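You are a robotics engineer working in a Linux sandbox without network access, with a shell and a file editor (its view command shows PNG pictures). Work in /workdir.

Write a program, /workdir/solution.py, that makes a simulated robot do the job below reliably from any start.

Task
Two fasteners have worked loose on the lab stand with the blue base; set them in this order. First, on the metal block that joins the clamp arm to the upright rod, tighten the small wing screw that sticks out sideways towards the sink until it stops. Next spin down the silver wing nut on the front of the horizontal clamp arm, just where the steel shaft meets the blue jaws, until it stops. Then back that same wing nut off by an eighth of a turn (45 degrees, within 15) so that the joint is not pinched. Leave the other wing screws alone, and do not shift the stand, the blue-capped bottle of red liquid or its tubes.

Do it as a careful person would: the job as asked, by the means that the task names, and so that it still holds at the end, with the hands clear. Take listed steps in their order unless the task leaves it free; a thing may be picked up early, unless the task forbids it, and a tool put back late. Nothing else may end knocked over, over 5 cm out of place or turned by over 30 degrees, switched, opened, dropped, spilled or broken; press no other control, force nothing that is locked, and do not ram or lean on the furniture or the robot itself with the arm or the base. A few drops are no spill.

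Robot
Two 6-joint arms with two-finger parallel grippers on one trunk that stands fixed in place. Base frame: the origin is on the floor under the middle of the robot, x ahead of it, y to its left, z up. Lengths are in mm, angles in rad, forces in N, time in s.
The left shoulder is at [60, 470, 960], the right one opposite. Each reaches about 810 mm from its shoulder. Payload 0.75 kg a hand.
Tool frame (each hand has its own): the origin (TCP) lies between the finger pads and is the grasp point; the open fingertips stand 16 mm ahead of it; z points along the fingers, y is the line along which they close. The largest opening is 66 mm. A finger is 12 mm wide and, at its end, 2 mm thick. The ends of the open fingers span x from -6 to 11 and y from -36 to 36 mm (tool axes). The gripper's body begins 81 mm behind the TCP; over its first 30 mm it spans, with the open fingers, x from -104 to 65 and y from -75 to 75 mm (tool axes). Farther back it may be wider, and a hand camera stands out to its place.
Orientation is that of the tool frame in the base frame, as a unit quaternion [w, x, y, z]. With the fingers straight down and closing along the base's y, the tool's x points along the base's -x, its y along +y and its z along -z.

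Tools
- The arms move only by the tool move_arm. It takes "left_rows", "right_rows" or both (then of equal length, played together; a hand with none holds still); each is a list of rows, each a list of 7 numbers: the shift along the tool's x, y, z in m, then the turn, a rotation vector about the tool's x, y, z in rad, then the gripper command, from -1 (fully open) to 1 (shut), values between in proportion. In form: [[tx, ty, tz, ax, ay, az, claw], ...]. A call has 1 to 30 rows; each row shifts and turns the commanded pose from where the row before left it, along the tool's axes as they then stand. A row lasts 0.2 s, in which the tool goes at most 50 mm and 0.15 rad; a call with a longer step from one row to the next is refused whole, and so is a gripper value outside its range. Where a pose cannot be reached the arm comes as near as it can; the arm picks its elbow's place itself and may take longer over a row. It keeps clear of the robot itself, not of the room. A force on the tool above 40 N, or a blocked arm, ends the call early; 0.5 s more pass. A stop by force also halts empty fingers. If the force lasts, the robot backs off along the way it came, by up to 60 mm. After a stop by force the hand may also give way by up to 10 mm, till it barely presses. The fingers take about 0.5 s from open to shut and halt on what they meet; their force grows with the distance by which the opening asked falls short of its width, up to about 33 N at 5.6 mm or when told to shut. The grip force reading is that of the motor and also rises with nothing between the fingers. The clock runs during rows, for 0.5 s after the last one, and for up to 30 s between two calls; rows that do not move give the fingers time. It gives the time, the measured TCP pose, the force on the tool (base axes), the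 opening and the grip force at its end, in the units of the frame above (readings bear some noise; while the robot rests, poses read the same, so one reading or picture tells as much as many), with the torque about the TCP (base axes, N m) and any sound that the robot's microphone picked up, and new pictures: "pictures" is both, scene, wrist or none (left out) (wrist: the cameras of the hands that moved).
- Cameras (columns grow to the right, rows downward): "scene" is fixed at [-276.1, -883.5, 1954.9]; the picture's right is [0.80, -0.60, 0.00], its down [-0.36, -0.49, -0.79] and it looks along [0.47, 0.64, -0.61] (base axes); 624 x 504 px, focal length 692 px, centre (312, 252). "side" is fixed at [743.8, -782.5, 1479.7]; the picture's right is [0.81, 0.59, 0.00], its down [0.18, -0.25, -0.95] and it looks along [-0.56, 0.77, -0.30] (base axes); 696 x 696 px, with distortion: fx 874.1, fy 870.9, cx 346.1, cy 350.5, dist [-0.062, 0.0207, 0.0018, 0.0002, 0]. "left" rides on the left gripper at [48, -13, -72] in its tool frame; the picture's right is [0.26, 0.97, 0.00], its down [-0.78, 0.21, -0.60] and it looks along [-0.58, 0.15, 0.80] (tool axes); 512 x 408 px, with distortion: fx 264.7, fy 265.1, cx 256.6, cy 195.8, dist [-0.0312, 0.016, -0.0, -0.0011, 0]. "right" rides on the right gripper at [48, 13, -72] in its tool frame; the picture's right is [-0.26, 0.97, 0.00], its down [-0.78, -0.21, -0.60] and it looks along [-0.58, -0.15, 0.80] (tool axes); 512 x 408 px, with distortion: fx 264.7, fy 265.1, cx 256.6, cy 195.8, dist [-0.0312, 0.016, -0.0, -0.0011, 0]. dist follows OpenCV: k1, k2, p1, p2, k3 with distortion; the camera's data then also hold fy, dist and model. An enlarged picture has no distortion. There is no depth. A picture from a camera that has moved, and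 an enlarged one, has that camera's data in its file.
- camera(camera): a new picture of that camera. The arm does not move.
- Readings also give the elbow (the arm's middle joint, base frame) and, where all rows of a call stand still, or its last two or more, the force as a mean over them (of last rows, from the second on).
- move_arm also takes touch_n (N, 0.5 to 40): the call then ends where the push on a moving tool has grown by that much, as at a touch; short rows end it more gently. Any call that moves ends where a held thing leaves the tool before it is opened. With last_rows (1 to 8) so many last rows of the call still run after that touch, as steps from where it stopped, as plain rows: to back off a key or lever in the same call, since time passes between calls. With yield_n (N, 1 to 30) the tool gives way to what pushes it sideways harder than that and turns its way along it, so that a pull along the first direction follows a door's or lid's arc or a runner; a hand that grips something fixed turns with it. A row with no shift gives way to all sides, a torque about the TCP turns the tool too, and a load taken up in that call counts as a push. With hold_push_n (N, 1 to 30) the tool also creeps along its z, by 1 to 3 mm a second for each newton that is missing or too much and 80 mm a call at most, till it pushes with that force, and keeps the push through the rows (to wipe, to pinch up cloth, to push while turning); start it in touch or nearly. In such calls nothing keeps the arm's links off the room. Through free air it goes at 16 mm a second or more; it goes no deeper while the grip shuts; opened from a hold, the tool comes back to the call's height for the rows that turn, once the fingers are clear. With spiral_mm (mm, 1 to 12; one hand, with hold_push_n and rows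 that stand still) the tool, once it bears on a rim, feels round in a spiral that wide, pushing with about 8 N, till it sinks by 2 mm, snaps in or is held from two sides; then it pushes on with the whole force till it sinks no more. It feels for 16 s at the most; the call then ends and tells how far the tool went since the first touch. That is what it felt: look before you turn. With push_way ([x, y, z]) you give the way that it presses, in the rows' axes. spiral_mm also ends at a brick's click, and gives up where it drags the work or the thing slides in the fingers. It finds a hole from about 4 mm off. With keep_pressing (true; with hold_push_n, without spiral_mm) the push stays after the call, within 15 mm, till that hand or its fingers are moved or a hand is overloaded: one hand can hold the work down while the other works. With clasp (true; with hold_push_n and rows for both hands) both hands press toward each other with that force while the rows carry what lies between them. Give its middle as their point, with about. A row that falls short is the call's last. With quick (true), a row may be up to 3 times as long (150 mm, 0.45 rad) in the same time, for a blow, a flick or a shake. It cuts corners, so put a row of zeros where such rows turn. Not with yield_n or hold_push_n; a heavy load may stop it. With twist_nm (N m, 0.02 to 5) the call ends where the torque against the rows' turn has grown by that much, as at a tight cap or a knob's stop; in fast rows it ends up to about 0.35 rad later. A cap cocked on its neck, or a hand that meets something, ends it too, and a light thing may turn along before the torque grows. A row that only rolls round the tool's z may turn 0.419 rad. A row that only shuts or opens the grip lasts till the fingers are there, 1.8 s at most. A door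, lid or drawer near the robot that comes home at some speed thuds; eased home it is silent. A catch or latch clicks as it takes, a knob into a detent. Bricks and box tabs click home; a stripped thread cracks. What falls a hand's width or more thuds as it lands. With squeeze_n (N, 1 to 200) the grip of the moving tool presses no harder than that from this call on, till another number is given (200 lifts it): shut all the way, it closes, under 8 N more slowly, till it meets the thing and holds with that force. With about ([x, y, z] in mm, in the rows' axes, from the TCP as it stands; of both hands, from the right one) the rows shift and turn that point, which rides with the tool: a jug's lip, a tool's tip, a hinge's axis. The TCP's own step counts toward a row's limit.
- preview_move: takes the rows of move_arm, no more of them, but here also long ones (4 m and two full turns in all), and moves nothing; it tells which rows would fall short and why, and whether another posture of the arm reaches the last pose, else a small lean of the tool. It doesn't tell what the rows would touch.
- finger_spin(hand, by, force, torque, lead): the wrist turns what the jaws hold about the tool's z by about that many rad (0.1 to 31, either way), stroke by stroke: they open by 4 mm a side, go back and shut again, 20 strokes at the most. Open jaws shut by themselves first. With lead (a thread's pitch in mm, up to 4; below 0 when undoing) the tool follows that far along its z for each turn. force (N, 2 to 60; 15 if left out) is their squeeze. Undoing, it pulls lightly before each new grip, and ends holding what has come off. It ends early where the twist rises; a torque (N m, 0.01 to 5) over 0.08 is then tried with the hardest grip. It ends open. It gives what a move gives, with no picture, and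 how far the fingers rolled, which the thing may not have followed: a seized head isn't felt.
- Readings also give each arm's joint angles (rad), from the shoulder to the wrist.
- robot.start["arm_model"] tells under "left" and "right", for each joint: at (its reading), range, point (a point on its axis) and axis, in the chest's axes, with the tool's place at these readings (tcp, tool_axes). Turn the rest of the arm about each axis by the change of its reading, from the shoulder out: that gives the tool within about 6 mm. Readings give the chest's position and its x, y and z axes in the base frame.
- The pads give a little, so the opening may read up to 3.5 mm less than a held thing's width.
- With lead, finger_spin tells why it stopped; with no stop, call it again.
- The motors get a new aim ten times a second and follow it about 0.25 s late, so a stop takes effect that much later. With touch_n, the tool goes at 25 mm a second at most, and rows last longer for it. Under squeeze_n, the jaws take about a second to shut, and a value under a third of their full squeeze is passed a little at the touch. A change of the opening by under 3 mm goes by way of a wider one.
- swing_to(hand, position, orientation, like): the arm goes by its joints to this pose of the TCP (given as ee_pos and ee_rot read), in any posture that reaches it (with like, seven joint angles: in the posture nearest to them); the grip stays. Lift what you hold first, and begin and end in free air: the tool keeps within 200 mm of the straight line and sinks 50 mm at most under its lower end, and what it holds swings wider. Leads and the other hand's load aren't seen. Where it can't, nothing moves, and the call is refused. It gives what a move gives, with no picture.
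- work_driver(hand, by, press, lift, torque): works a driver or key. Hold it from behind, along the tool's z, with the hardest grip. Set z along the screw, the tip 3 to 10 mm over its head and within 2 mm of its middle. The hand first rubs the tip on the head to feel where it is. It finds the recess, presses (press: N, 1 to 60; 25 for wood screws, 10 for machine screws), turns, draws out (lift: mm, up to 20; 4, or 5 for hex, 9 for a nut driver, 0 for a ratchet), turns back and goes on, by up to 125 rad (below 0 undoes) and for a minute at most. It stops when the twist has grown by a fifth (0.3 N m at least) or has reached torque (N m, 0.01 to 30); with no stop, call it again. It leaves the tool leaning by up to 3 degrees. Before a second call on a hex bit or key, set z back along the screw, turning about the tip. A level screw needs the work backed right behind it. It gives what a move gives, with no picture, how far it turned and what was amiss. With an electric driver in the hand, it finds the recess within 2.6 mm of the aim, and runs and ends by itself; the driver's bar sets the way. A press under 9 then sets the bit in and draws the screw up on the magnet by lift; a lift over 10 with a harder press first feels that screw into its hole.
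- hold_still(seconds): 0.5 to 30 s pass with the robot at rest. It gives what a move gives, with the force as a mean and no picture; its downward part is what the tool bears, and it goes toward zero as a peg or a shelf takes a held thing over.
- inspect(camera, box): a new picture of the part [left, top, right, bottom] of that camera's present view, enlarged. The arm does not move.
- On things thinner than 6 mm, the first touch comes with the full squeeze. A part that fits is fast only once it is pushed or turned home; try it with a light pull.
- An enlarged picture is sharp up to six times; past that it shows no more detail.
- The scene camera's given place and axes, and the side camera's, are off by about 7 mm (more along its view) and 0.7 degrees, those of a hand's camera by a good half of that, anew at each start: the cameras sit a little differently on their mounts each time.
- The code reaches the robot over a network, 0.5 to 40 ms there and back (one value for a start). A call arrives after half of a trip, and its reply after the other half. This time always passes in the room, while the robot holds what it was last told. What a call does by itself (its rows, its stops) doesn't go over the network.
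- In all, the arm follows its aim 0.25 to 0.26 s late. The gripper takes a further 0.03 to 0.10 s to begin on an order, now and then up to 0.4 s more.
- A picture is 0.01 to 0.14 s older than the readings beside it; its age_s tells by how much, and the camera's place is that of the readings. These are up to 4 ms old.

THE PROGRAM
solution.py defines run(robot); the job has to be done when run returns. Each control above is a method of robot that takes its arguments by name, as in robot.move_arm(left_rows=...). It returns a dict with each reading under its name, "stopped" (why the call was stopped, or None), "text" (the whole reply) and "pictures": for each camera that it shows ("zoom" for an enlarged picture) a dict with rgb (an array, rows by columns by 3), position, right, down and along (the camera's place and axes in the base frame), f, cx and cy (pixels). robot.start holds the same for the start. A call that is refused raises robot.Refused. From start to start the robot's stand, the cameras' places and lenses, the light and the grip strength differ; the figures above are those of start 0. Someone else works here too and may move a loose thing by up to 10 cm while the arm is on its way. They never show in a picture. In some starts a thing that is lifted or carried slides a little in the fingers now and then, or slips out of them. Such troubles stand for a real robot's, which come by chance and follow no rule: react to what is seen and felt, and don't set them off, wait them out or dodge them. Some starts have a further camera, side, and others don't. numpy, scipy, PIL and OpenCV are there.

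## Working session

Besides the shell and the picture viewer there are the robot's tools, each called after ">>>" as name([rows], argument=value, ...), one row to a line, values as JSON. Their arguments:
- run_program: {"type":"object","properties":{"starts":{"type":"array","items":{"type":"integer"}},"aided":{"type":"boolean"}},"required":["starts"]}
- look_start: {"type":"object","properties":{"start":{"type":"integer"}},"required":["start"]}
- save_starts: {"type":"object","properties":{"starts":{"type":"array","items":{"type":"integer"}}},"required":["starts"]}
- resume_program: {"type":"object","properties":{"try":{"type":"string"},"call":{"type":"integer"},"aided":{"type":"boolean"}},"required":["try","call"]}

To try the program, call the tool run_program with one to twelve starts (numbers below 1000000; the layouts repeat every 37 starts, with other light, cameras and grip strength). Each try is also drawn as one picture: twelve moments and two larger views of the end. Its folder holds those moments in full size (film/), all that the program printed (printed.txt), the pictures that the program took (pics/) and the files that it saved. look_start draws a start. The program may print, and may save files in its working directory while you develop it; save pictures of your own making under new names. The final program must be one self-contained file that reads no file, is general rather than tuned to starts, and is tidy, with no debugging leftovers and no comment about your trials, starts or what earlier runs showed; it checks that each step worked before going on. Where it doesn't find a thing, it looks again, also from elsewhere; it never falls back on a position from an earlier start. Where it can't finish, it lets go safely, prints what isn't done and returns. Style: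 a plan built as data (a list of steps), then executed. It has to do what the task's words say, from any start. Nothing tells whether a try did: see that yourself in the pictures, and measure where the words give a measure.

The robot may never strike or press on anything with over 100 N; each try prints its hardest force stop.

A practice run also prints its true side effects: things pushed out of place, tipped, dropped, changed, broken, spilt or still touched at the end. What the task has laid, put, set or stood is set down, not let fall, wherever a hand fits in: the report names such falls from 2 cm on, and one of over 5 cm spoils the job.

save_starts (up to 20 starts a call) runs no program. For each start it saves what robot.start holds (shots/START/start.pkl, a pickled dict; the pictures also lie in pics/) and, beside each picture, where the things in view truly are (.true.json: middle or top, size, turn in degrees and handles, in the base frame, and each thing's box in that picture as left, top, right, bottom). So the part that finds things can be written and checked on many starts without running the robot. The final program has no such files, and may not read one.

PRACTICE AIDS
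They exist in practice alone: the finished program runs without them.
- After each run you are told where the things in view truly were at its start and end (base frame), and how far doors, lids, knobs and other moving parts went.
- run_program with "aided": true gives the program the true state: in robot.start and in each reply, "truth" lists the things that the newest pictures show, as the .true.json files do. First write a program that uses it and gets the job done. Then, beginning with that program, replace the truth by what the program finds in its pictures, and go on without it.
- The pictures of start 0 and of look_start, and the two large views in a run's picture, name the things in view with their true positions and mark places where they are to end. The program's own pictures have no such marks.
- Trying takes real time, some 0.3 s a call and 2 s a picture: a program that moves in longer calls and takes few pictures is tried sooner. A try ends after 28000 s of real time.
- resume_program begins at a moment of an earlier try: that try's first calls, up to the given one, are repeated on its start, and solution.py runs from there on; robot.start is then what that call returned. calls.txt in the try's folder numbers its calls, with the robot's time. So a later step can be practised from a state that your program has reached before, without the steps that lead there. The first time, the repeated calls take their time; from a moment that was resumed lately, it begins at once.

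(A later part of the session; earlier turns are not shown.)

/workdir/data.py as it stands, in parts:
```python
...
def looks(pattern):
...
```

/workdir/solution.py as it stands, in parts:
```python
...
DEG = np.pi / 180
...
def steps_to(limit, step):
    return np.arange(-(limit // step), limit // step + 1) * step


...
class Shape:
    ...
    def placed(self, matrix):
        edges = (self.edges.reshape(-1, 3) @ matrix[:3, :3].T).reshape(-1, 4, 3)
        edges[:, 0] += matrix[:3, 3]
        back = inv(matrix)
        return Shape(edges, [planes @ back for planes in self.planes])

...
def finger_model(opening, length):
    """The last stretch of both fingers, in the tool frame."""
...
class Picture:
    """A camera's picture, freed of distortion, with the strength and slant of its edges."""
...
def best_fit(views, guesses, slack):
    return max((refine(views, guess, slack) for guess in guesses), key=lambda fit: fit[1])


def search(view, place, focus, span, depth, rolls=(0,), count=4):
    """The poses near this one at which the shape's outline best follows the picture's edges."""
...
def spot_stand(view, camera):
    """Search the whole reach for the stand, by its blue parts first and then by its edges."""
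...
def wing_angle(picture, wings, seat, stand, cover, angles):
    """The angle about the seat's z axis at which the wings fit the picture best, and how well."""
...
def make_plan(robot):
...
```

>>> run_program(starts=[3706,18507,40730,111012,370016,740025])

```text
start 3706: the program ran to its end; ended at 189 s after 177 calls; force stops 0; side effects: none; picture: runs/019_start3706/film.png
truly, at the start (base frame, mm): boss head wing screw middle [449.0, -59.0, 1075.0], turned to 50.0 degrees (shut 0.0, open 180.0); clamp shaft wing nut middle [424.0, 60.0, 1076.0], turned to 100.0 degrees (shut 0.0, open 180.0); green crocodile clip middle [482.0, 247.0, 1131.0], turned -89.0 degrees; pump inlet tube middle [415.0, 327.0, 933.0]; pump track shoe middle [434.0, 255.0, 995.0], slid to -0.0 (shut 0.0, open 6.0); green test lead middle [583.0, 436.0, 1064.0]; tube connector middle [396.0, 321.0, 907.0], turned -53.0 degrees; flow cell middle [445.0, 203.0, 1086.0], turned -89.0 degrees; pump rotor middle [437.0, 256.0, 962.0], turned to -0.0 degrees (shut 0.0, open 360.0); yellow crocodile clip middle [438.0, 170.0, 1140.0], turned -89.0 degrees; used beaker middle [550.0, -420.0, 947.0], turned -90.0 degrees; sponge middle [450.0, -650.0, 916.0]; peristaltic pump middle [514.0, 280.0, 982.0], turned -73.0 degrees; red bottle cap middle [565.0, -260.0, 1040.0], turned -175.0 degrees; feed tube middle [369.0, 181.0, 947.0]; return line middle [490.0, 149.0, 1154.0]
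truly, at the end (base frame, mm): boss head wing screw middle [449.0, -59.0, 1075.0], turned to -0.0 degrees (shut 0.0, open 180.0); clamp shaft wing nut middle [424.0, 59.0, 1076.0], turned to 43.7 degrees (shut 0.0, open 180.0); green crocodile clip middle [482.0, 247.0, 1131.0], turned -89.0 degrees; pump track shoe middle [434.0, 255.0, 995.0], slid to -0.0 (shut 0.0, open 6.0); green test lead middle [583.0, 436.0, 1064.0]; pump rotor middle [437.0, 256.0, 962.0], turned to 0.0 degrees (shut 0.0, open 360.0); flow cell middle [446.0, 203.0, 1086.0], turned -89.0 degrees; yellow crocodile clip middle [438.0, 170.0, 1140.0], turned -89.0 degrees; peristaltic pump middle [514.0, 280.0, 982.0], turned -73.0 degrees; used beaker middle [550.0, -420.0, 947.0], turned -90.0 degrees; sponge middle [450.0, -650.0, 916.0]; red bottle cap middle [565.0, -260.0, 1040.0], turned -175.0 degrees; feed tube middle [369.0, 181.0, 947.0]; tube connector middle [402.0, 122.0, 1069.0], turned 161.0 degrees; return line middle [490.0, 148.0, 1154.0]; tube connector middle [435.0, 184.0, 948.0], turned 72.0 degrees
truly, parts that move: boss head wing screw turns from 0 (shut) to 180 (open) degrees: 50 at the start, -0 to 50 on the way, -0 at the end; clamp shaft wing nut turns from 0 (shut) to 180 (open) degrees: 100 at the start, -0 to 100 on the way, 43.7 at the end; pump track shoe slides from 0 (shut) to 6 (open) mm: -0 at the start, -0 to -0 on the way, -0 at the end; pump rotor turns from 0 (shut) to 360 (open) degrees: -0 at the start, -0 to -0 on the way, 0 at the end; stand clamp slides from 0 (shut) to 250 (open) mm: -56.5 at the start, -56.5 to -56.5 on the way, -56.5 at the end; clamp wing screw turns from 0 (shut) to 360 (open) degrees: 0.2 at the start, 0.2 to 0.2 on the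 way, 0.2 at the end; clamp jaw turns from 0 (shut) to 8 (open) degrees: 0 at the start, 0 to 0 on the way, 0 at the end; stirrer speed dial turns from 0 (shut) to 270 (open) degrees: 0 at the start, 0 to 0 on the way, 0 at the end
Done: find the wing screw on the boss head.
Done: tighten the wing screw until it stops.
Done: take the right hand clear.
Done: find the wing nut on the clamp arm.
Done: spin the wing nut down until it stops.
The wing nut is 43 degrees off its stop.
Done: back the wing nut off by an eighth of a turn.
Done: take the left hand clear.

start 18507: the program ran to its end; ended at 205 s after 203 calls; force stops 0; side effects: none; picture: runs/019_start18507/film.png
truly, at the start (base frame, mm): boss head wing screw middle [499.0, -9.0, 1075.0], turned to 50.0 degrees (shut 0.0, open 180.0); clamp shaft wing nut middle [474.0, 110.0, 1076.0], turned to 100.0 degrees (shut 0.0, open 180.0); tube clamp lever middle [474.0, 364.0, 1010.0], turned to -0.0 degrees (shut 0.0, open 70.0); pump direction switch middle [513.0, 355.0, 1039.0], turned to 0.0 degrees (shut -25.0, open 25.0); green crocodile clip middle [532.0, 297.0, 1131.0], turned -89.0 degrees; pump inlet tube middle [465.0, 377.0, 933.0]; pump track shoe middle [484.0, 305.0, 995.0], slid to -0.0 (shut 0.0, open 6.0); tube connector middle [446.0, 371.0, 907.0], turned -53.0 degrees; flow cell middle [495.0, 253.0, 1086.0], turned -89.0 degrees; yellow crocodile clip middle [488.0, 220.0, 1140.0], turned -89.0 degrees; pump rotor middle [487.0, 306.0, 962.0], turned to -0.0 degrees (shut 0.0, open 360.0); pump speed knob middle [539.0, 283.0, 1041.0], turned to 124.1 degrees (shut 0.0, open 270.0); sponge middle [500.0, -600.0, 916.0]; feed tube middle [419.0, 231.0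, 947.0]; green test lead middle [633.0, 486.0, 1064.0]; peristaltic pump middle [564.0, 330.0, 982.0], turned -73.0 degrees
truly, at the end (base frame, mm): boss head wing screw middle [499.0, -9.0, 1075.0], turned to -0.0 degrees (shut 0.0, open 180.0); clamp shaft wing nut middle [474.0, 109.0, 1076.0], turned to 44.8 degrees (shut 0.0, open 180.0); tube clamp lever middle [474.0, 364.0, 1010.0], turned to -0.0 degrees (shut 0.0, open 70.0); pump direction switch middle [513.0, 355.0, 1039.0], turned to 0.0 degrees (shut -25.0, open 25.0); pump inlet tube middle [465.0, 377.0, 933.0]; green crocodile clip middle [532.0, 297.0, 1131.0], turned -89.0 degrees; pump track shoe middle [484.0, 305.0, 995.0], slid to -0.0 (shut 0.0, open 6.0); tube connector middle [446.0, 371.0, 907.0], turned -53.0 degrees; flow cell middle [496.0, 253.0, 1086.0], turned -89.0 degrees; pump rotor middle [487.0, 306.0, 962.0], turned to 0.0 degrees (shut 0.0, open 360.0); yellow crocodile clip middle [488.0, 220.0, 1140.0], turned -89.0 degrees; pump speed knob middle [539.0, 283.0, 1041.0], turned to 124.1 degrees (shut 0.0, open 270.0); feed tube middle [419.0, 231.0, 947.0]; sponge middle [500.0, -600.0, 916.0]; green test lead middle [633.0, 486.0, 1064.0]; tube connector middle [452.0, 172.0, 1069.0], turned 161.0 degrees
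truly, parts that move: boss head wing screw turns from 0 (shut) to 180 (open) degrees: 50 at the start, -0 to 50.1 on the way, -0 at the end; clamp shaft wing nut turns from 0 (shut) to 180 (open) degrees: 100 at the start, -0 to 100 on the way, 44.8 at the end; tube clamp lever turns from 0 (shut) to 70 (open) degrees: -0 at the start, -0 to -0 on the way, -0 at the end; pump direction switch turns from -25 (shut) to 25 (open) degrees: 0 at the start, 0 to 0 on the way, 0 at the end; pump track shoe slides from 0 (shut) to 6 (open) mm: -0 at the start, -0 to -0 on the way, -0 at the end; pump rotor turns from 0 (shut) to 360 (open) degrees: -0 at the start, -0 to -0 on the way, 0 at the end; pump speed knob turns from 0 (shut) to 270 (open) degrees: 124.1 at the start, 124.1 to 124.1 on the way, 124.1 at the end; clamp jaw turns from 0 (shut) to 8 (open) degrees: 0 at the start, 0 to 0 on the way, 0 at the end
Done: find the wing screw on the boss head.
Done: tighten the wing screw until it stops.
Done: take the right hand clear.
Done: find the wing nut on the clamp arm.
Done: spin the wing nut down until it stops.
The wing nut is 44 degrees off its stop.
Done: back the wing nut off by an eighth of a turn.
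Done: take the left hand clear.

start 40730: the program ran to its end; ended at 182 s after 169 calls; force stops 0; side effects: none; picture: runs/019_start40730/film.png
truly, at the start (base frame, mm): boss head wing screw middle [449.0, -9.0, 1075.0], turned to 50.0 degrees (shut 0.0, open 180.0); clamp shaft wing nut middle [424.0, 110.0, 1076.0], turned to 100.0 degrees (shut 0.0, open 180.0); tube clamp lever middle [424.0, 364.0, 1010.0], turned to -0.0 degrees (shut 0.0, open 70.0); pump direction switch middle [463.0, 355.0, 1039.0], turned to 0.0 degrees (shut -25.0, open 25.0); green crocodile clip middle [482.0, 297.0, 1131.0], turned -89.0 degrees; pump track shoe middle [434.0, 305.0, 995.0], slid to -0.0 (shut 0.0, open 6.0); pump inlet tube middle [415.0, 377.0, 933.0]; flow cell middle [445.0, 253.0, 1086.0], turned -89.0 degrees; tube connector middle [396.0, 371.0, 907.0], turned -53.0 degrees; pump speed knob middle [489.0, 283.0, 1041.0], turned to 124.1 degrees (shut 0.0, open 270.0); pump rotor middle [437.0, 306.0, 962.0], turned to -0.0 degrees (shut 0.0, open 360.0); yellow crocodile clip middle [438.0, 220.0, 1140.0], turned -89.0 degrees; green test lead middle [583.0, 486.0, 1064.0]; sponge middle [450.0, -600.0, 916.0]; peristaltic pump middle [514.0, 330.0, 982.0], turned -73.0 degrees; feed tube middle [369.0, 231.0, 947.0]
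truly, at the end (base frame, mm): boss head wing screw middle [449.0, -9.0, 1075.0], turned to -0.0 degrees (shut 0.0, open 180.0); clamp shaft wing nut middle [424.0, 110.0, 1076.0], turned to 48.9 degrees (shut 0.0, open 180.0); tube clamp lever middle [424.0, 364.0, 1010.0], turned to -0.0 degrees (shut 0.0, open 70.0); pump direction switch middle [463.0, 355.0, 1039.0], turned to 0.0 degrees (shut -25.0, open 25.0); green crocodile clip middle [482.0, 297.0, 1131.0], turned -89.0 degrees; pump inlet tube middle [415.0, 377.0, 933.0]; pump track shoe middle [434.0, 305.0, 995.0], slid to -0.0 (shut 0.0, open 6.0); flow cell middle [446.0, 253.0, 1086.0], turned -89.0 degrees; tube connector middle [396.0, 371.0, 907.0], turned -53.0 degrees; pump rotor middle [437.0, 306.0, 962.0], turned to 0.0 degrees (shut 0.0, open 360.0); green test lead middle [583.0, 486.0, 1064.0]; yellow crocodile clip middle [438.0, 220.0, 1140.0], turned -89.0 degrees; sponge middle [450.0, -600.0, 916.0]; peristaltic pump middle [514.0, 330.0, 982.0], turned -73.0 degrees; feed tube middle [369.0, 231.0, 947.0]; tube connector middle [402.0, 172.0, 1069.0], turned 161.0 degrees
truly, parts that move: boss head wing screw turns from 0 (shut) to 180 (open) degrees: 50 at the start, -0 to 50.3 on the way, -0 at the end; clamp shaft wing nut turns from 0 (shut) to 180 (open) degrees: 100 at the start, -0 to 100 on the way, 48.9 at the end; tube clamp lever turns from 0 (shut) to 70 (open) degrees: -0 at the start, -0 to -0 on the way, -0 at the end; pump direction switch turns from -25 (shut) to 25 (open) degrees: 0 at the start, 0 to 0 on the way, 0 at the end; pump track shoe slides from 0 (shut) to 6 (open) mm: -0 at the start, -0 to -0 on the way, -0 at the end; pump speed knob turns from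 0 (shut) to 270 (open) degrees: 124.1 at the start, 124.1 to 124.1 on the way, 124.1 at the end; pump rotor turns from 0 (shut) to 360 (open) degrees: -0 at the start, -0 to -0 on the way, 0 at the end; stand clamp slides from 0 (shut) to 250 (open) mm: -56.5 at the start, -56.5 to -56.5 on the way, -56.5 at the end
Done: find the wing screw on the boss head.
Done: tighten the wing screw until it stops.
Done: take the right hand clear.
Done: find the wing nut on the clamp arm.
Done: spin the wing nut down until it stops.
The wing nut is 50 degrees off its stop.
Done: back the wing nut off by an eighth of a turn.
Done: take the left hand clear.

start 111012: the program ran to its end; ended at 182 s after 171 calls; force stops 0; side effects: none; picture: runs/019_start111012/film.png
truly, at the start (base frame, mm): boss head wing screw middle [449.0, -59.0, 1075.0], turned to 50.0 degrees (shut 0.0, open 180.0); clamp shaft wing nut middle [424.0, 60.0, 1076.0], turned to 100.0 degrees (shut 0.0, open 180.0); tube clamp lever middle [424.0, 314.0, 1010.0], turned to -0.0 degrees (shut 0.0, open 70.0); green crocodile clip middle [482.0, 247.0, 1131.0], turned -89.0 degrees; pump inlet tube middle [415.0, 327.0, 933.0]; green test lead middle [583.0, 436.0, 1064.0]; pump track shoe middle [434.0, 255.0, 995.0], slid to -0.0 (shut 0.0, open 6.0); tube connector middle [396.0, 321.0, 907.0], turned -53.0 degrees; flow cell middle [445.0, 203.0, 1086.0], turned -89.0 degrees; pump rotor middle [437.0, 256.0, 962.0], turned to -0.0 degrees (shut 0.0, open 360.0); pump speed knob middle [489.0, 233.0, 1041.0], turned to 124.1 degrees (shut 0.0, open 270.0); yellow crocodile clip middle [438.0, 170.0, 1140.0], turned -89.0 degrees; used beaker middle [550.0, -420.0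, 947.0], turned -90.0 degrees; sponge middle [450.0, -650.0, 916.0]; peristaltic pump middle [514.0, 280.0, 982.0], turned -73.0 degrees; red bottle cap middle [565.0, -260.0, 1040.0], turned -175.0 degrees
truly, at the end (base frame, mm): boss head wing screw middle [450.0, -59.0, 1075.0], turned to -0.0 degrees (shut 0.0, open 180.0); clamp shaft wing nut middle [424.0, 60.0, 1076.0], turned to 51.6 degrees (shut 0.0, open 180.0); tube clamp lever middle [424.0, 314.0, 1010.0], turned to -0.0 degrees (shut 0.0, open 70.0); green crocodile clip middle [482.0, 247.0, 1131.0], turned -89.0 degrees; pump track shoe middle [434.0, 255.0, 995.0], slid to -0.0 (shut 0.0, open 6.0); green test lead middle [583.0, 436.0, 1064.0]; tube connector middle [396.0, 321.0, 907.0], turned -53.0 degrees; pump rotor middle [437.0, 256.0, 962.0], turned to 0.0 degrees (shut 0.0, open 360.0); flow cell middle [446.0, 203.0, 1086.0], turned -89.0 degrees; pump speed knob middle [489.0, 233.0, 1041.0], turned to 124.1 degrees (shut 0.0, open 270.0); used beaker middle [550.0, -420.0, 947.0], turned -90.0 degrees; yellow crocodile clip middle [438.0, 170.0, 1140.0], turned -89.0 degrees; peristaltic pump middle [514.0, 280.0, 982.0], turned -73.0 degrees; sponge middle [450.0, -650.0, 916.0]; red bottle cap middle [565.0, -260.0, 1040.0], turned -175.0 degrees; feed tube middle [369.0, 181.0, 947.0]
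truly, parts that move: boss head wing screw turns from 0 (shut) to 180 (open) degrees: 50 at the start, -0 to 50.5 on the way, -0 at the end; clamp shaft wing nut turns from 0 (shut) to 180 (open) degrees: 100 at the start, -0 to 100 on the way, 51.6 at the end; tube clamp lever turns from 0 (shut) to 70 (open) degrees: -0 at the start, -0 to -0 on the way, -0 at the end; pump track shoe slides from 0 (shut) to 6 (open) mm: -0 at the start, -0 to -0 on the way, -0 at the end; pump rotor turns from 0 (shut) to 360 (open) degrees: -0 at the start, -0 to -0 on the way, 0 at the end; pump speed knob turns from 0 (shut) to 270 (open) degrees: 124.1 at the start, 124.1 to 124.1 on the way, 124.1 at the end; stand clamp slides from 0 (shut) to 250 (open) mm: -56.5 at the start, -56.5 to -56.5 on the way, -56.5 at the end; clamp wing screw turns from 0 (shut) to 360 (open) degrees: 0.2 at the start, 0.2 to 0.2 on the way, 0.2 at the end
Done: find the wing screw on the boss head.
Done: tighten the wing screw until it stops.
Done: take the right hand clear.
Done: find the wing nut on the clamp arm.
Done: spin the wing nut down until it stops.
The wing nut is 52 degrees off its stop.
Done: back the wing nut off by an eighth of a turn.
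Done: take the left hand clear.

start 370016: the program ran to its end; ended at 206 s after 198 calls; force stops 0; side effects: none; picture: runs/019_start370016/film.png
truly, at the start (base frame, mm): boss head wing screw middle [499.0, -9.0, 1075.0], turned to 50.0 degrees (shut 0.0, open 180.0); clamp shaft wing nut middle [474.0, 110.0, 1076.0], turned to 100.0 degrees (shut 0.0, open 180.0); tube clamp lever middle [474.0, 364.0, 1010.0], turned to -0.0 degrees (shut 0.0, open 70.0); pump direction switch middle [513.0, 355.0, 1039.0], turned to 0.0 degrees (shut -25.0, open 25.0); green crocodile clip middle [532.0, 297.0, 1131.0], turned -89.0 degrees; pump inlet tube middle [465.0, 377.0, 933.0]; tube connector middle [446.0, 371.0, 907.0], turned -53.0 degrees; flow cell middle [495.0, 253.0, 1086.0], turned -89.0 degrees; yellow crocodile clip middle [488.0, 220.0, 1140.0], turned -89.0 degrees; pump speed knob middle [539.0, 283.0, 1041.0], turned to 124.1 degrees (shut 0.0, open 270.0); sponge middle [500.0, -600.0, 916.0]; feed tube middle [419.0, 231.0, 947.0]; tube connector middle [452.0, 172.0, 1069.0], turned 161.0 degrees; green test lead middle [633.0, 486.0, 1064.0]; peristaltic pump middle [564.0, 330.0, 982.0], turned -73.0 degrees; clamp jaw middle [506.0, 183.0, 1077.0], turned to 0.0 degrees (shut 0.0, open 8.0)
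truly, at the end (base frame, mm): boss head wing screw middle [499.0, -9.0, 1075.0], turned to -0.0 degrees (shut 0.0, open 180.0); clamp shaft wing nut middle [474.0, 109.0, 1076.0], turned to 41.4 degrees (shut 0.0, open 180.0); tube clamp lever middle [474.0, 364.0, 1010.0], turned to -0.0 degrees (shut 0.0, open 70.0); pump direction switch middle [513.0, 355.0, 1039.0], turned to 0.0 degrees (shut -25.0, open 25.0); green crocodile clip middle [532.0, 297.0, 1131.0], turned -89.0 degrees; flow cell middle [496.0, 253.0, 1086.0], turned -89.0 degrees; yellow crocodile clip middle [488.0, 220.0, 1140.0], turned -89.0 degrees; pump speed knob middle [539.0, 283.0, 1041.0], turned to 124.1 degrees (shut 0.0, open 270.0); feed tube middle [419.0, 231.0, 947.0]; sponge middle [500.0, -600.0, 916.0]; green test lead middle [633.0, 486.0, 1064.0]; tube connector middle [452.0, 172.0, 1069.0], turned 161.0 degrees; peristaltic pump middle [564.0, 330.0, 982.0], turned -73.0 degrees; clamp jaw middle [506.0, 183.0, 1077.0], turned to 0.0 degrees (shut 0.0, open 8.0); return line middle [540.0, 198.0, 1154.0]; suction tube middle [481.0, 134.0, 1128.0]
truly, parts that move: boss head wing screw turns from 0 (shut) to 180 (open) degrees: 50 at the start, -0 to 50.4 on the way, -0 at the end; clamp shaft wing nut turns from 0 (shut) to 180 (open) degrees: 100 at the start, -0 to 100 on the way, 41.4 at the end; tube clamp lever turns from 0 (shut) to 70 (open) degrees: -0 at the start, -0 to -0 on the way, -0 at the end; pump direction switch turns from -25 (shut) to 25 (open) degrees: 0 at the start, 0 to 0 on the way, 0 at the end; pump speed knob turns from 0 (shut) to 270 (open) degrees: 124.1 at the start, 124.1 to 124.1 on the way, 124.1 at the end; clamp jaw turns from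 0 (shut) to 8 (open) degrees: 0 at the start, 0 to 0 on the way, 0 at the end; pump track shoe slides from 0 (shut) to 6 (open) mm: -0 at the start, -0 to -0 on the way, -0 at the end; pump rotor turns from 0 (shut) to 360 (open) degrees: -0 at the start, -0 to -0 on the way, -0 at the end
Done: find the wing screw on the boss head.
Done: tighten the wing screw until it stops.
Done: take the right hand clear.
Done: find the wing nut on the clamp arm.
Done: spin the wing nut down until it stops.
The wing nut is 41 degrees off its stop.
Done: back the wing nut off by an eighth of a turn.
Done: take the left hand clear.

start 740025: the program ran to its end; ended at 183 s after 171 calls; force stops 0; side effects: none; picture: runs/019_start740025/film.png
truly, at the start (base frame, mm): boss head wing screw middle [449.0, -9.0, 1075.0], turned to 50.0 degrees (shut 0.0, open 180.0); clamp shaft wing nut middle [424.0, 110.0, 1076.0], turned to 100.0 degrees (shut 0.0, open 180.0); tube clamp lever middle [424.0, 364.0, 1010.0], turned to -0.0 degrees (shut 0.0, open 70.0); green crocodile clip middle [482.0, 297.0, 1131.0], turned -89.0 degrees; pump track shoe middle [434.0, 305.0, 995.0], slid to -0.0 (shut 0.0, open 6.0); pump inlet tube middle [415.0, 377.0, 933.0]; flow cell middle [445.0, 253.0, 1086.0], turned -89.0 degrees; tube connector middle [396.0, 371.0, 907.0], turned -53.0 degrees; pump rotor middle [437.0, 306.0, 962.0], turned to -0.0 degrees (shut 0.0, open 360.0); yellow crocodile clip middle [438.0, 220.0, 1140.0], turned -89.0 degrees; green test lead middle [583.0, 486.0, 1064.0]; sponge middle [450.0, -600.0, 916.0]; peristaltic pump middle [514.0, 330.0, 982.0], turned -73.0 degrees; feed tube middle [369.0, 231.0, 947.0]; return line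 middle [490.0, 199.0, 1154.0]; clamp jaw middle [456.0, 183.0, 1077.0], turned to 0.0 degrees (shut 0.0, open 8.0)
truly, at the end (base frame, mm): boss head wing screw middle [449.0, -9.0, 1075.0], turned to -0.0 degrees (shut 0.0, open 180.0); clamp shaft wing nut middle [424.0, 109.0, 1076.0], turned to 44.2 degrees (shut 0.0, open 180.0); tube clamp lever middle [424.0, 364.0, 1010.0], turned to -0.0 degrees (shut 0.0, open 70.0); green crocodile clip middle [482.0, 297.0, 1131.0], turned -89.0 degrees; pump track shoe middle [434.0, 305.0, 995.0], slid to -0.0 (shut 0.0, open 6.0); flow cell middle [446.0, 253.0, 1086.0], turned -89.0 degrees; pump rotor middle [437.0, 306.0, 962.0], turned to 0.0 degrees (shut 0.0, open 360.0); yellow crocodile clip middle [438.0, 220.0, 1140.0], turned -89.0 degrees; green test lead middle [583.0, 486.0, 1064.0]; peristaltic pump middle [514.0, 330.0, 982.0], turned -73.0 degrees; sponge middle [450.0, -600.0, 916.0]; feed tube middle [369.0, 231.0, 947.0]; tube connector middle [402.0, 172.0, 1069.0], turned 161.0 degrees; return line middle [490.0, 198.0, 1154.0]; clamp jaw middle [456.0, 183.0, 1077.0], turned to 0.0 degrees (shut 0.0, open 8.0); used beaker middle [550.0, -370.0, 947.0], turned -90.0 degrees
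truly, parts that move: boss head wing screw turns from 0 (shut) to 180 (open) degrees: 50 at the start, -0 to 50.2 on the way, -0 at the end; clamp shaft wing nut turns from 0 (shut) to 180 (open) degrees: 100 at the start, -0 to 100 on the way, 44.2 at the end; tube clamp lever turns from 0 (shut) to 70 (open) degrees: -0 at the start, -0 to -0 on the way, -0 at the end; pump track shoe slides from 0 (shut) to 6 (open) mm: -0 at the start, -0 to -0 on the way, -0 at the end; pump rotor turns from 0 (shut) to 360 (open) degrees: -0 at the start, -0 to -0 on the way, 0 at the end; clamp jaw turns from 0 (shut) to 8 (open) degrees: 0 at the start, 0 to 0 on the way, 0 at the end; stand clamp slides from 0 (shut) to 250 (open) mm: -56.5 at the start, -56.5 to -56.5 on the way, -56.5 at the end; clamp wing screw turns from 0 (shut) to 360 (open) degrees: 0.2 at the start, 0.2 to 0.2 on the way, 0.2 at the end
Done: find the wing screw on the boss head.
Done: tighten the wing screw until it stops.
Done: take the right hand clear.
Done: find the wing nut on the clamp arm.
Done: spin the wing nut down until it stops.
The wing nut is 45 degrees off its stop.
Done: back the wing nut off by an eighth of a turn.
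Done: take the left hand clear.
```

```bash
cd /workdir && for r in runs/01[89]_*; do echo -n "$r "; awk '{printf "%s", substr($NF,1,1)}' $r/calls.txt | sed 's/ci/L/g'; echo; done
```

```text
runs/018_start111 mcmimimscmcmLmLmmLmmmLmmmLmmmLmmmmmmmmmmmmLmmmLmmmmsmcmimimscmcmLmLmmmLmmmLmmmLmLmLmLmLmLmLmLmLmLmLmLmmmmLmLmmmLmLmmmLmLmLmLmLmLmLmLmmmmLmmms
runs/018_start149 mcmimimscmcmLmLmmmLmmmLmmLmmLmmmmmmmmmmmmLmmmLmmmmsmcmimimscmcmLmLmmmLmmmLmmmLmmmLmLmLmLmLmLmLmLmLmLmLmLmLmLmmmmLmLmmmLmmmLmmmLmLmLmLmLmLmLmLmLmLmLmLmmmmLmmms
runs/018_start224 mcmimimscmcmLmLmmmLmmLmmmLmmmmmmmmmmmmLmmmLmmmmsmcmimimscmcmLmLmmLmmmLmLmLmLmLmLmLmLmLmLmLmLmLmLmmmmLmLmmmLmmLmmmLmmmLmLmLmLmLmLmLmLmLmLmmmmLmmms
runs/018_start299 mcmimimscmcmLmLmmmLmmmLmmLmmmmmmmmmmmmLmmmLmmmmsmcmimimscmcmLmLmmmLmmmLmmmLmLmLmLmLmLmLmLmLmLmLmLmmmmLmLmmmLmmmLmmmLmLmLmLmLmmmmLmmms
runs/018_start374 mcmimimscmcmLmLmmmLmmmLmLmmmmmmmmmmmmLmmmLmmmmsmcmimimscmcmLmLmmmLmmmLmmmLmLmLmLmLmLmLmLmLmLmmmmLmLmmmLmmmLmmmLmmmLmLmLmLmLmLmLmLmLmLmLmLmmmmLmmms
runs/018_start449 mcmimimscmcmLmLmmmLmmmLmmmLmmmmmmmmmmmmLmmmLmmmmsmcmimimscmcmLmLmmmLmLmmmLmLmLmLmLmLmLmLmLmLmLmmmmLmLmmmLmmmLmmmLmmmLmLmLmLmLmLmLmLmmmmLmmms
runs/019_start111012 mcmimimscmcmLmLmmmLmLmmmLmmmmmmmmmmmmLmmmLmmmmsmcmimimscmcmLmLmmmLmmmLmmmLmLmLmLmLmLmLmLmLmLmLmmmmLmLmmLmLmmmLmLmLmLmLmLmLmLmLmmmmLmmms
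runs/019_start18507 mcmimimscmcmLmLmmmLmmmLmLmmmmmmmmmmmmLmmmLmmmmsmcmimimscmcmLmLmmmLmmLmmmLmLmLmLmLmLmLmLmLmLmLmLmLmLmLmLmLmmmmLmLmmmLmmmLmmmLmLmLmLmLmLmLmLmLmLmLmLmLmmmmLmmms
runs/019_start370016 mcmimimscmcmLmLmmmLmmmLmmmLmmmLmmmLmmmmmmmmmmmmLmmmLmmmmsmcmimimscmcmLmLmmmLmmmLmmmLmLmLmLmLmLmLmLmLmLmLmLmLmmmmLmLmmmLmmmLmmmLmLmLmLmLmLmLmLmLmLmLmmmmLmmms
runs/019_start3706 mcmimimscmcmLmLmmmLmmmLmmmLmmmmmmmmmmmmLmmmLmmmmsmcmimimscmcmLmLmmmLmmmLmmLmLmLmLmLmLmLmLmLmLmLmLmmmmLmLmmLmmmLmmmLmLmLmLmLmLmLmLmLmmmmLmmms
runs/019_start40730 mcmimimscmcmLmLmmmLmmLmmmLmmmmmmmmmmmmLmmmLmmmmsmcmimimscmcmLmLmmmLmmmLmLmmmLmLmLmLmLmLmLmLmLmLmLmmmmLmLmmmLmmmLmmmLmLmLmLmLmLmmmmLmmms
runs/019_start740025 mcmimimscmcmLmLmmmLmmmLmmmLmmmmmmmmmmmmLmmmLmmmmsmcmimimscmcmLmLmmmLmmmLmLmLmLmLmLmLmLmLmLmLmLmLmmmmLmLmmmLmmmLmmmLmLmLmLmLmLmLmmmmLmmms
```

```bash
cd /workdir && cp solution.py final_v1.py && cat > ev4.py <<'E'
import sys,data,numpy as np,pickle,glob,os
from numpy.linalg import inv
import final_v1 as S;DEG=S.DEG
class R: start=pickle.load(open('shots/0/start.pkl','rb'))
h=S.make_plan(R)[-1].hand;seat,wings=h.part.seat,h.part.wings
m0=[d for d in pickle.load(open('runs/016_start7/looks.pkl','rb')) if d['side']=='left'][0]['mount']
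for r in sys.argv[1:]:
    fs=sorted([f for f in glob.glob(r+'/pics/*.png') if '/000_' not in f],key=lambda f:int(os.path.basename(f).split('_')[0]))
    fs=fs[[i for i,f in enumerate(fs) if 'left' in f][0]:];P=lambda k:S.Picture(data.cam(fs[k]))
    v=[(P(0),S.finger_model(66,40),None)];mount,_=S.best_fit(v,S.search(v[0],m0,16*S.Z,14,26),.003)
    cover=S.finger_model(66,78).placed(mount);p=P(3);st=p.place@S.spot_stand((p,h.whole,cover),p.place)[0]
    def tr(ps,sh,span):
        V=[(p,sh,cover) for p in ps];pl=inv(ps[0].place)@st;return S.best_fit(V,[pl]+S.search(V[-1],pl,seat[:3,3],span,span),.02)[0]
    p=P(4);st=p.place@tr([p],h.whole,25);a=-75*DEG;A=[]
    for k in range(5,len(fs)-1,2):
        ps=[P(k),P(k+1)];pl=tr(ps,h.clamp,15 if k==5 else 8);cover=S.finger_model(50,78).placed(mount)
        a,_=S.wing_angle(ps[1],wings,pl@seat,h.clamp.placed(pl),cover,a+S.steps_to(32*DEG,3.9*DEG));st=ps[0].place@pl;A.append(round(a/DEG))
    print(r[5:],*A,flush=True)
E
export OMP_NUM_THREADS=1 OPENBLAS_NUM_THREADS=1; python3 ev4.py runs/018_start149 runs/019_start18507 runs/018_start224 > a.txt & python3 ev4.py runs/018_start374 runs/019_start370016 runs/018_start111 > b.txt; wait; cat a.txt b.txt
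```

```text
018_start149 -75 -76 -76 -76 -76 -76 -56 -42 -27 -23 -12 -7 4 5 18 25 24 24 25 24 24 25 25 25 21 11 11 10 -3 -2 -10 -10 -16 -16 -25 -26
019_start18507 -76 -76 -76 -76 -76 -66 -60 -47 -35 -24 -23 -12 -10 0 3 18 20 24 23 24 23 25 24 24 23 25 20 19 13 13 1 -3 -8 -7 -8 -16 -17 -21 -20
018_start224 -75 -76 -75 -76 -76 -66 -59 -50 -37 -19 -8 3 13 25 26 25 25 24 23 25 23 25 25 16 8 2 -6 -8 -16 -16 -16 -25 -25
018_start374 -76 -76 -76 -76 -76 -60 -38 -21 -5 7 23 26 26 24 25 23 25 23 22 24 19 14 12 5 4 -4 -4 -14 -14 -14 -19 -19
019_start370016 -74 -75 -76 -76 -76 -59 -46 -34 -27 -9 -1 4 15 25 25 26 25 25 23 22 24 24 12 10 -2 -7 -8 -9 -15 -15 -15 -17 -16
018_start111 -76 -76 -76 -76 -76 -63 -45 -29 -19 -7 4 19 26 26 24 25 25 23 25 24 23 11 4 -5 -9 -16 -16 -19 -19
```

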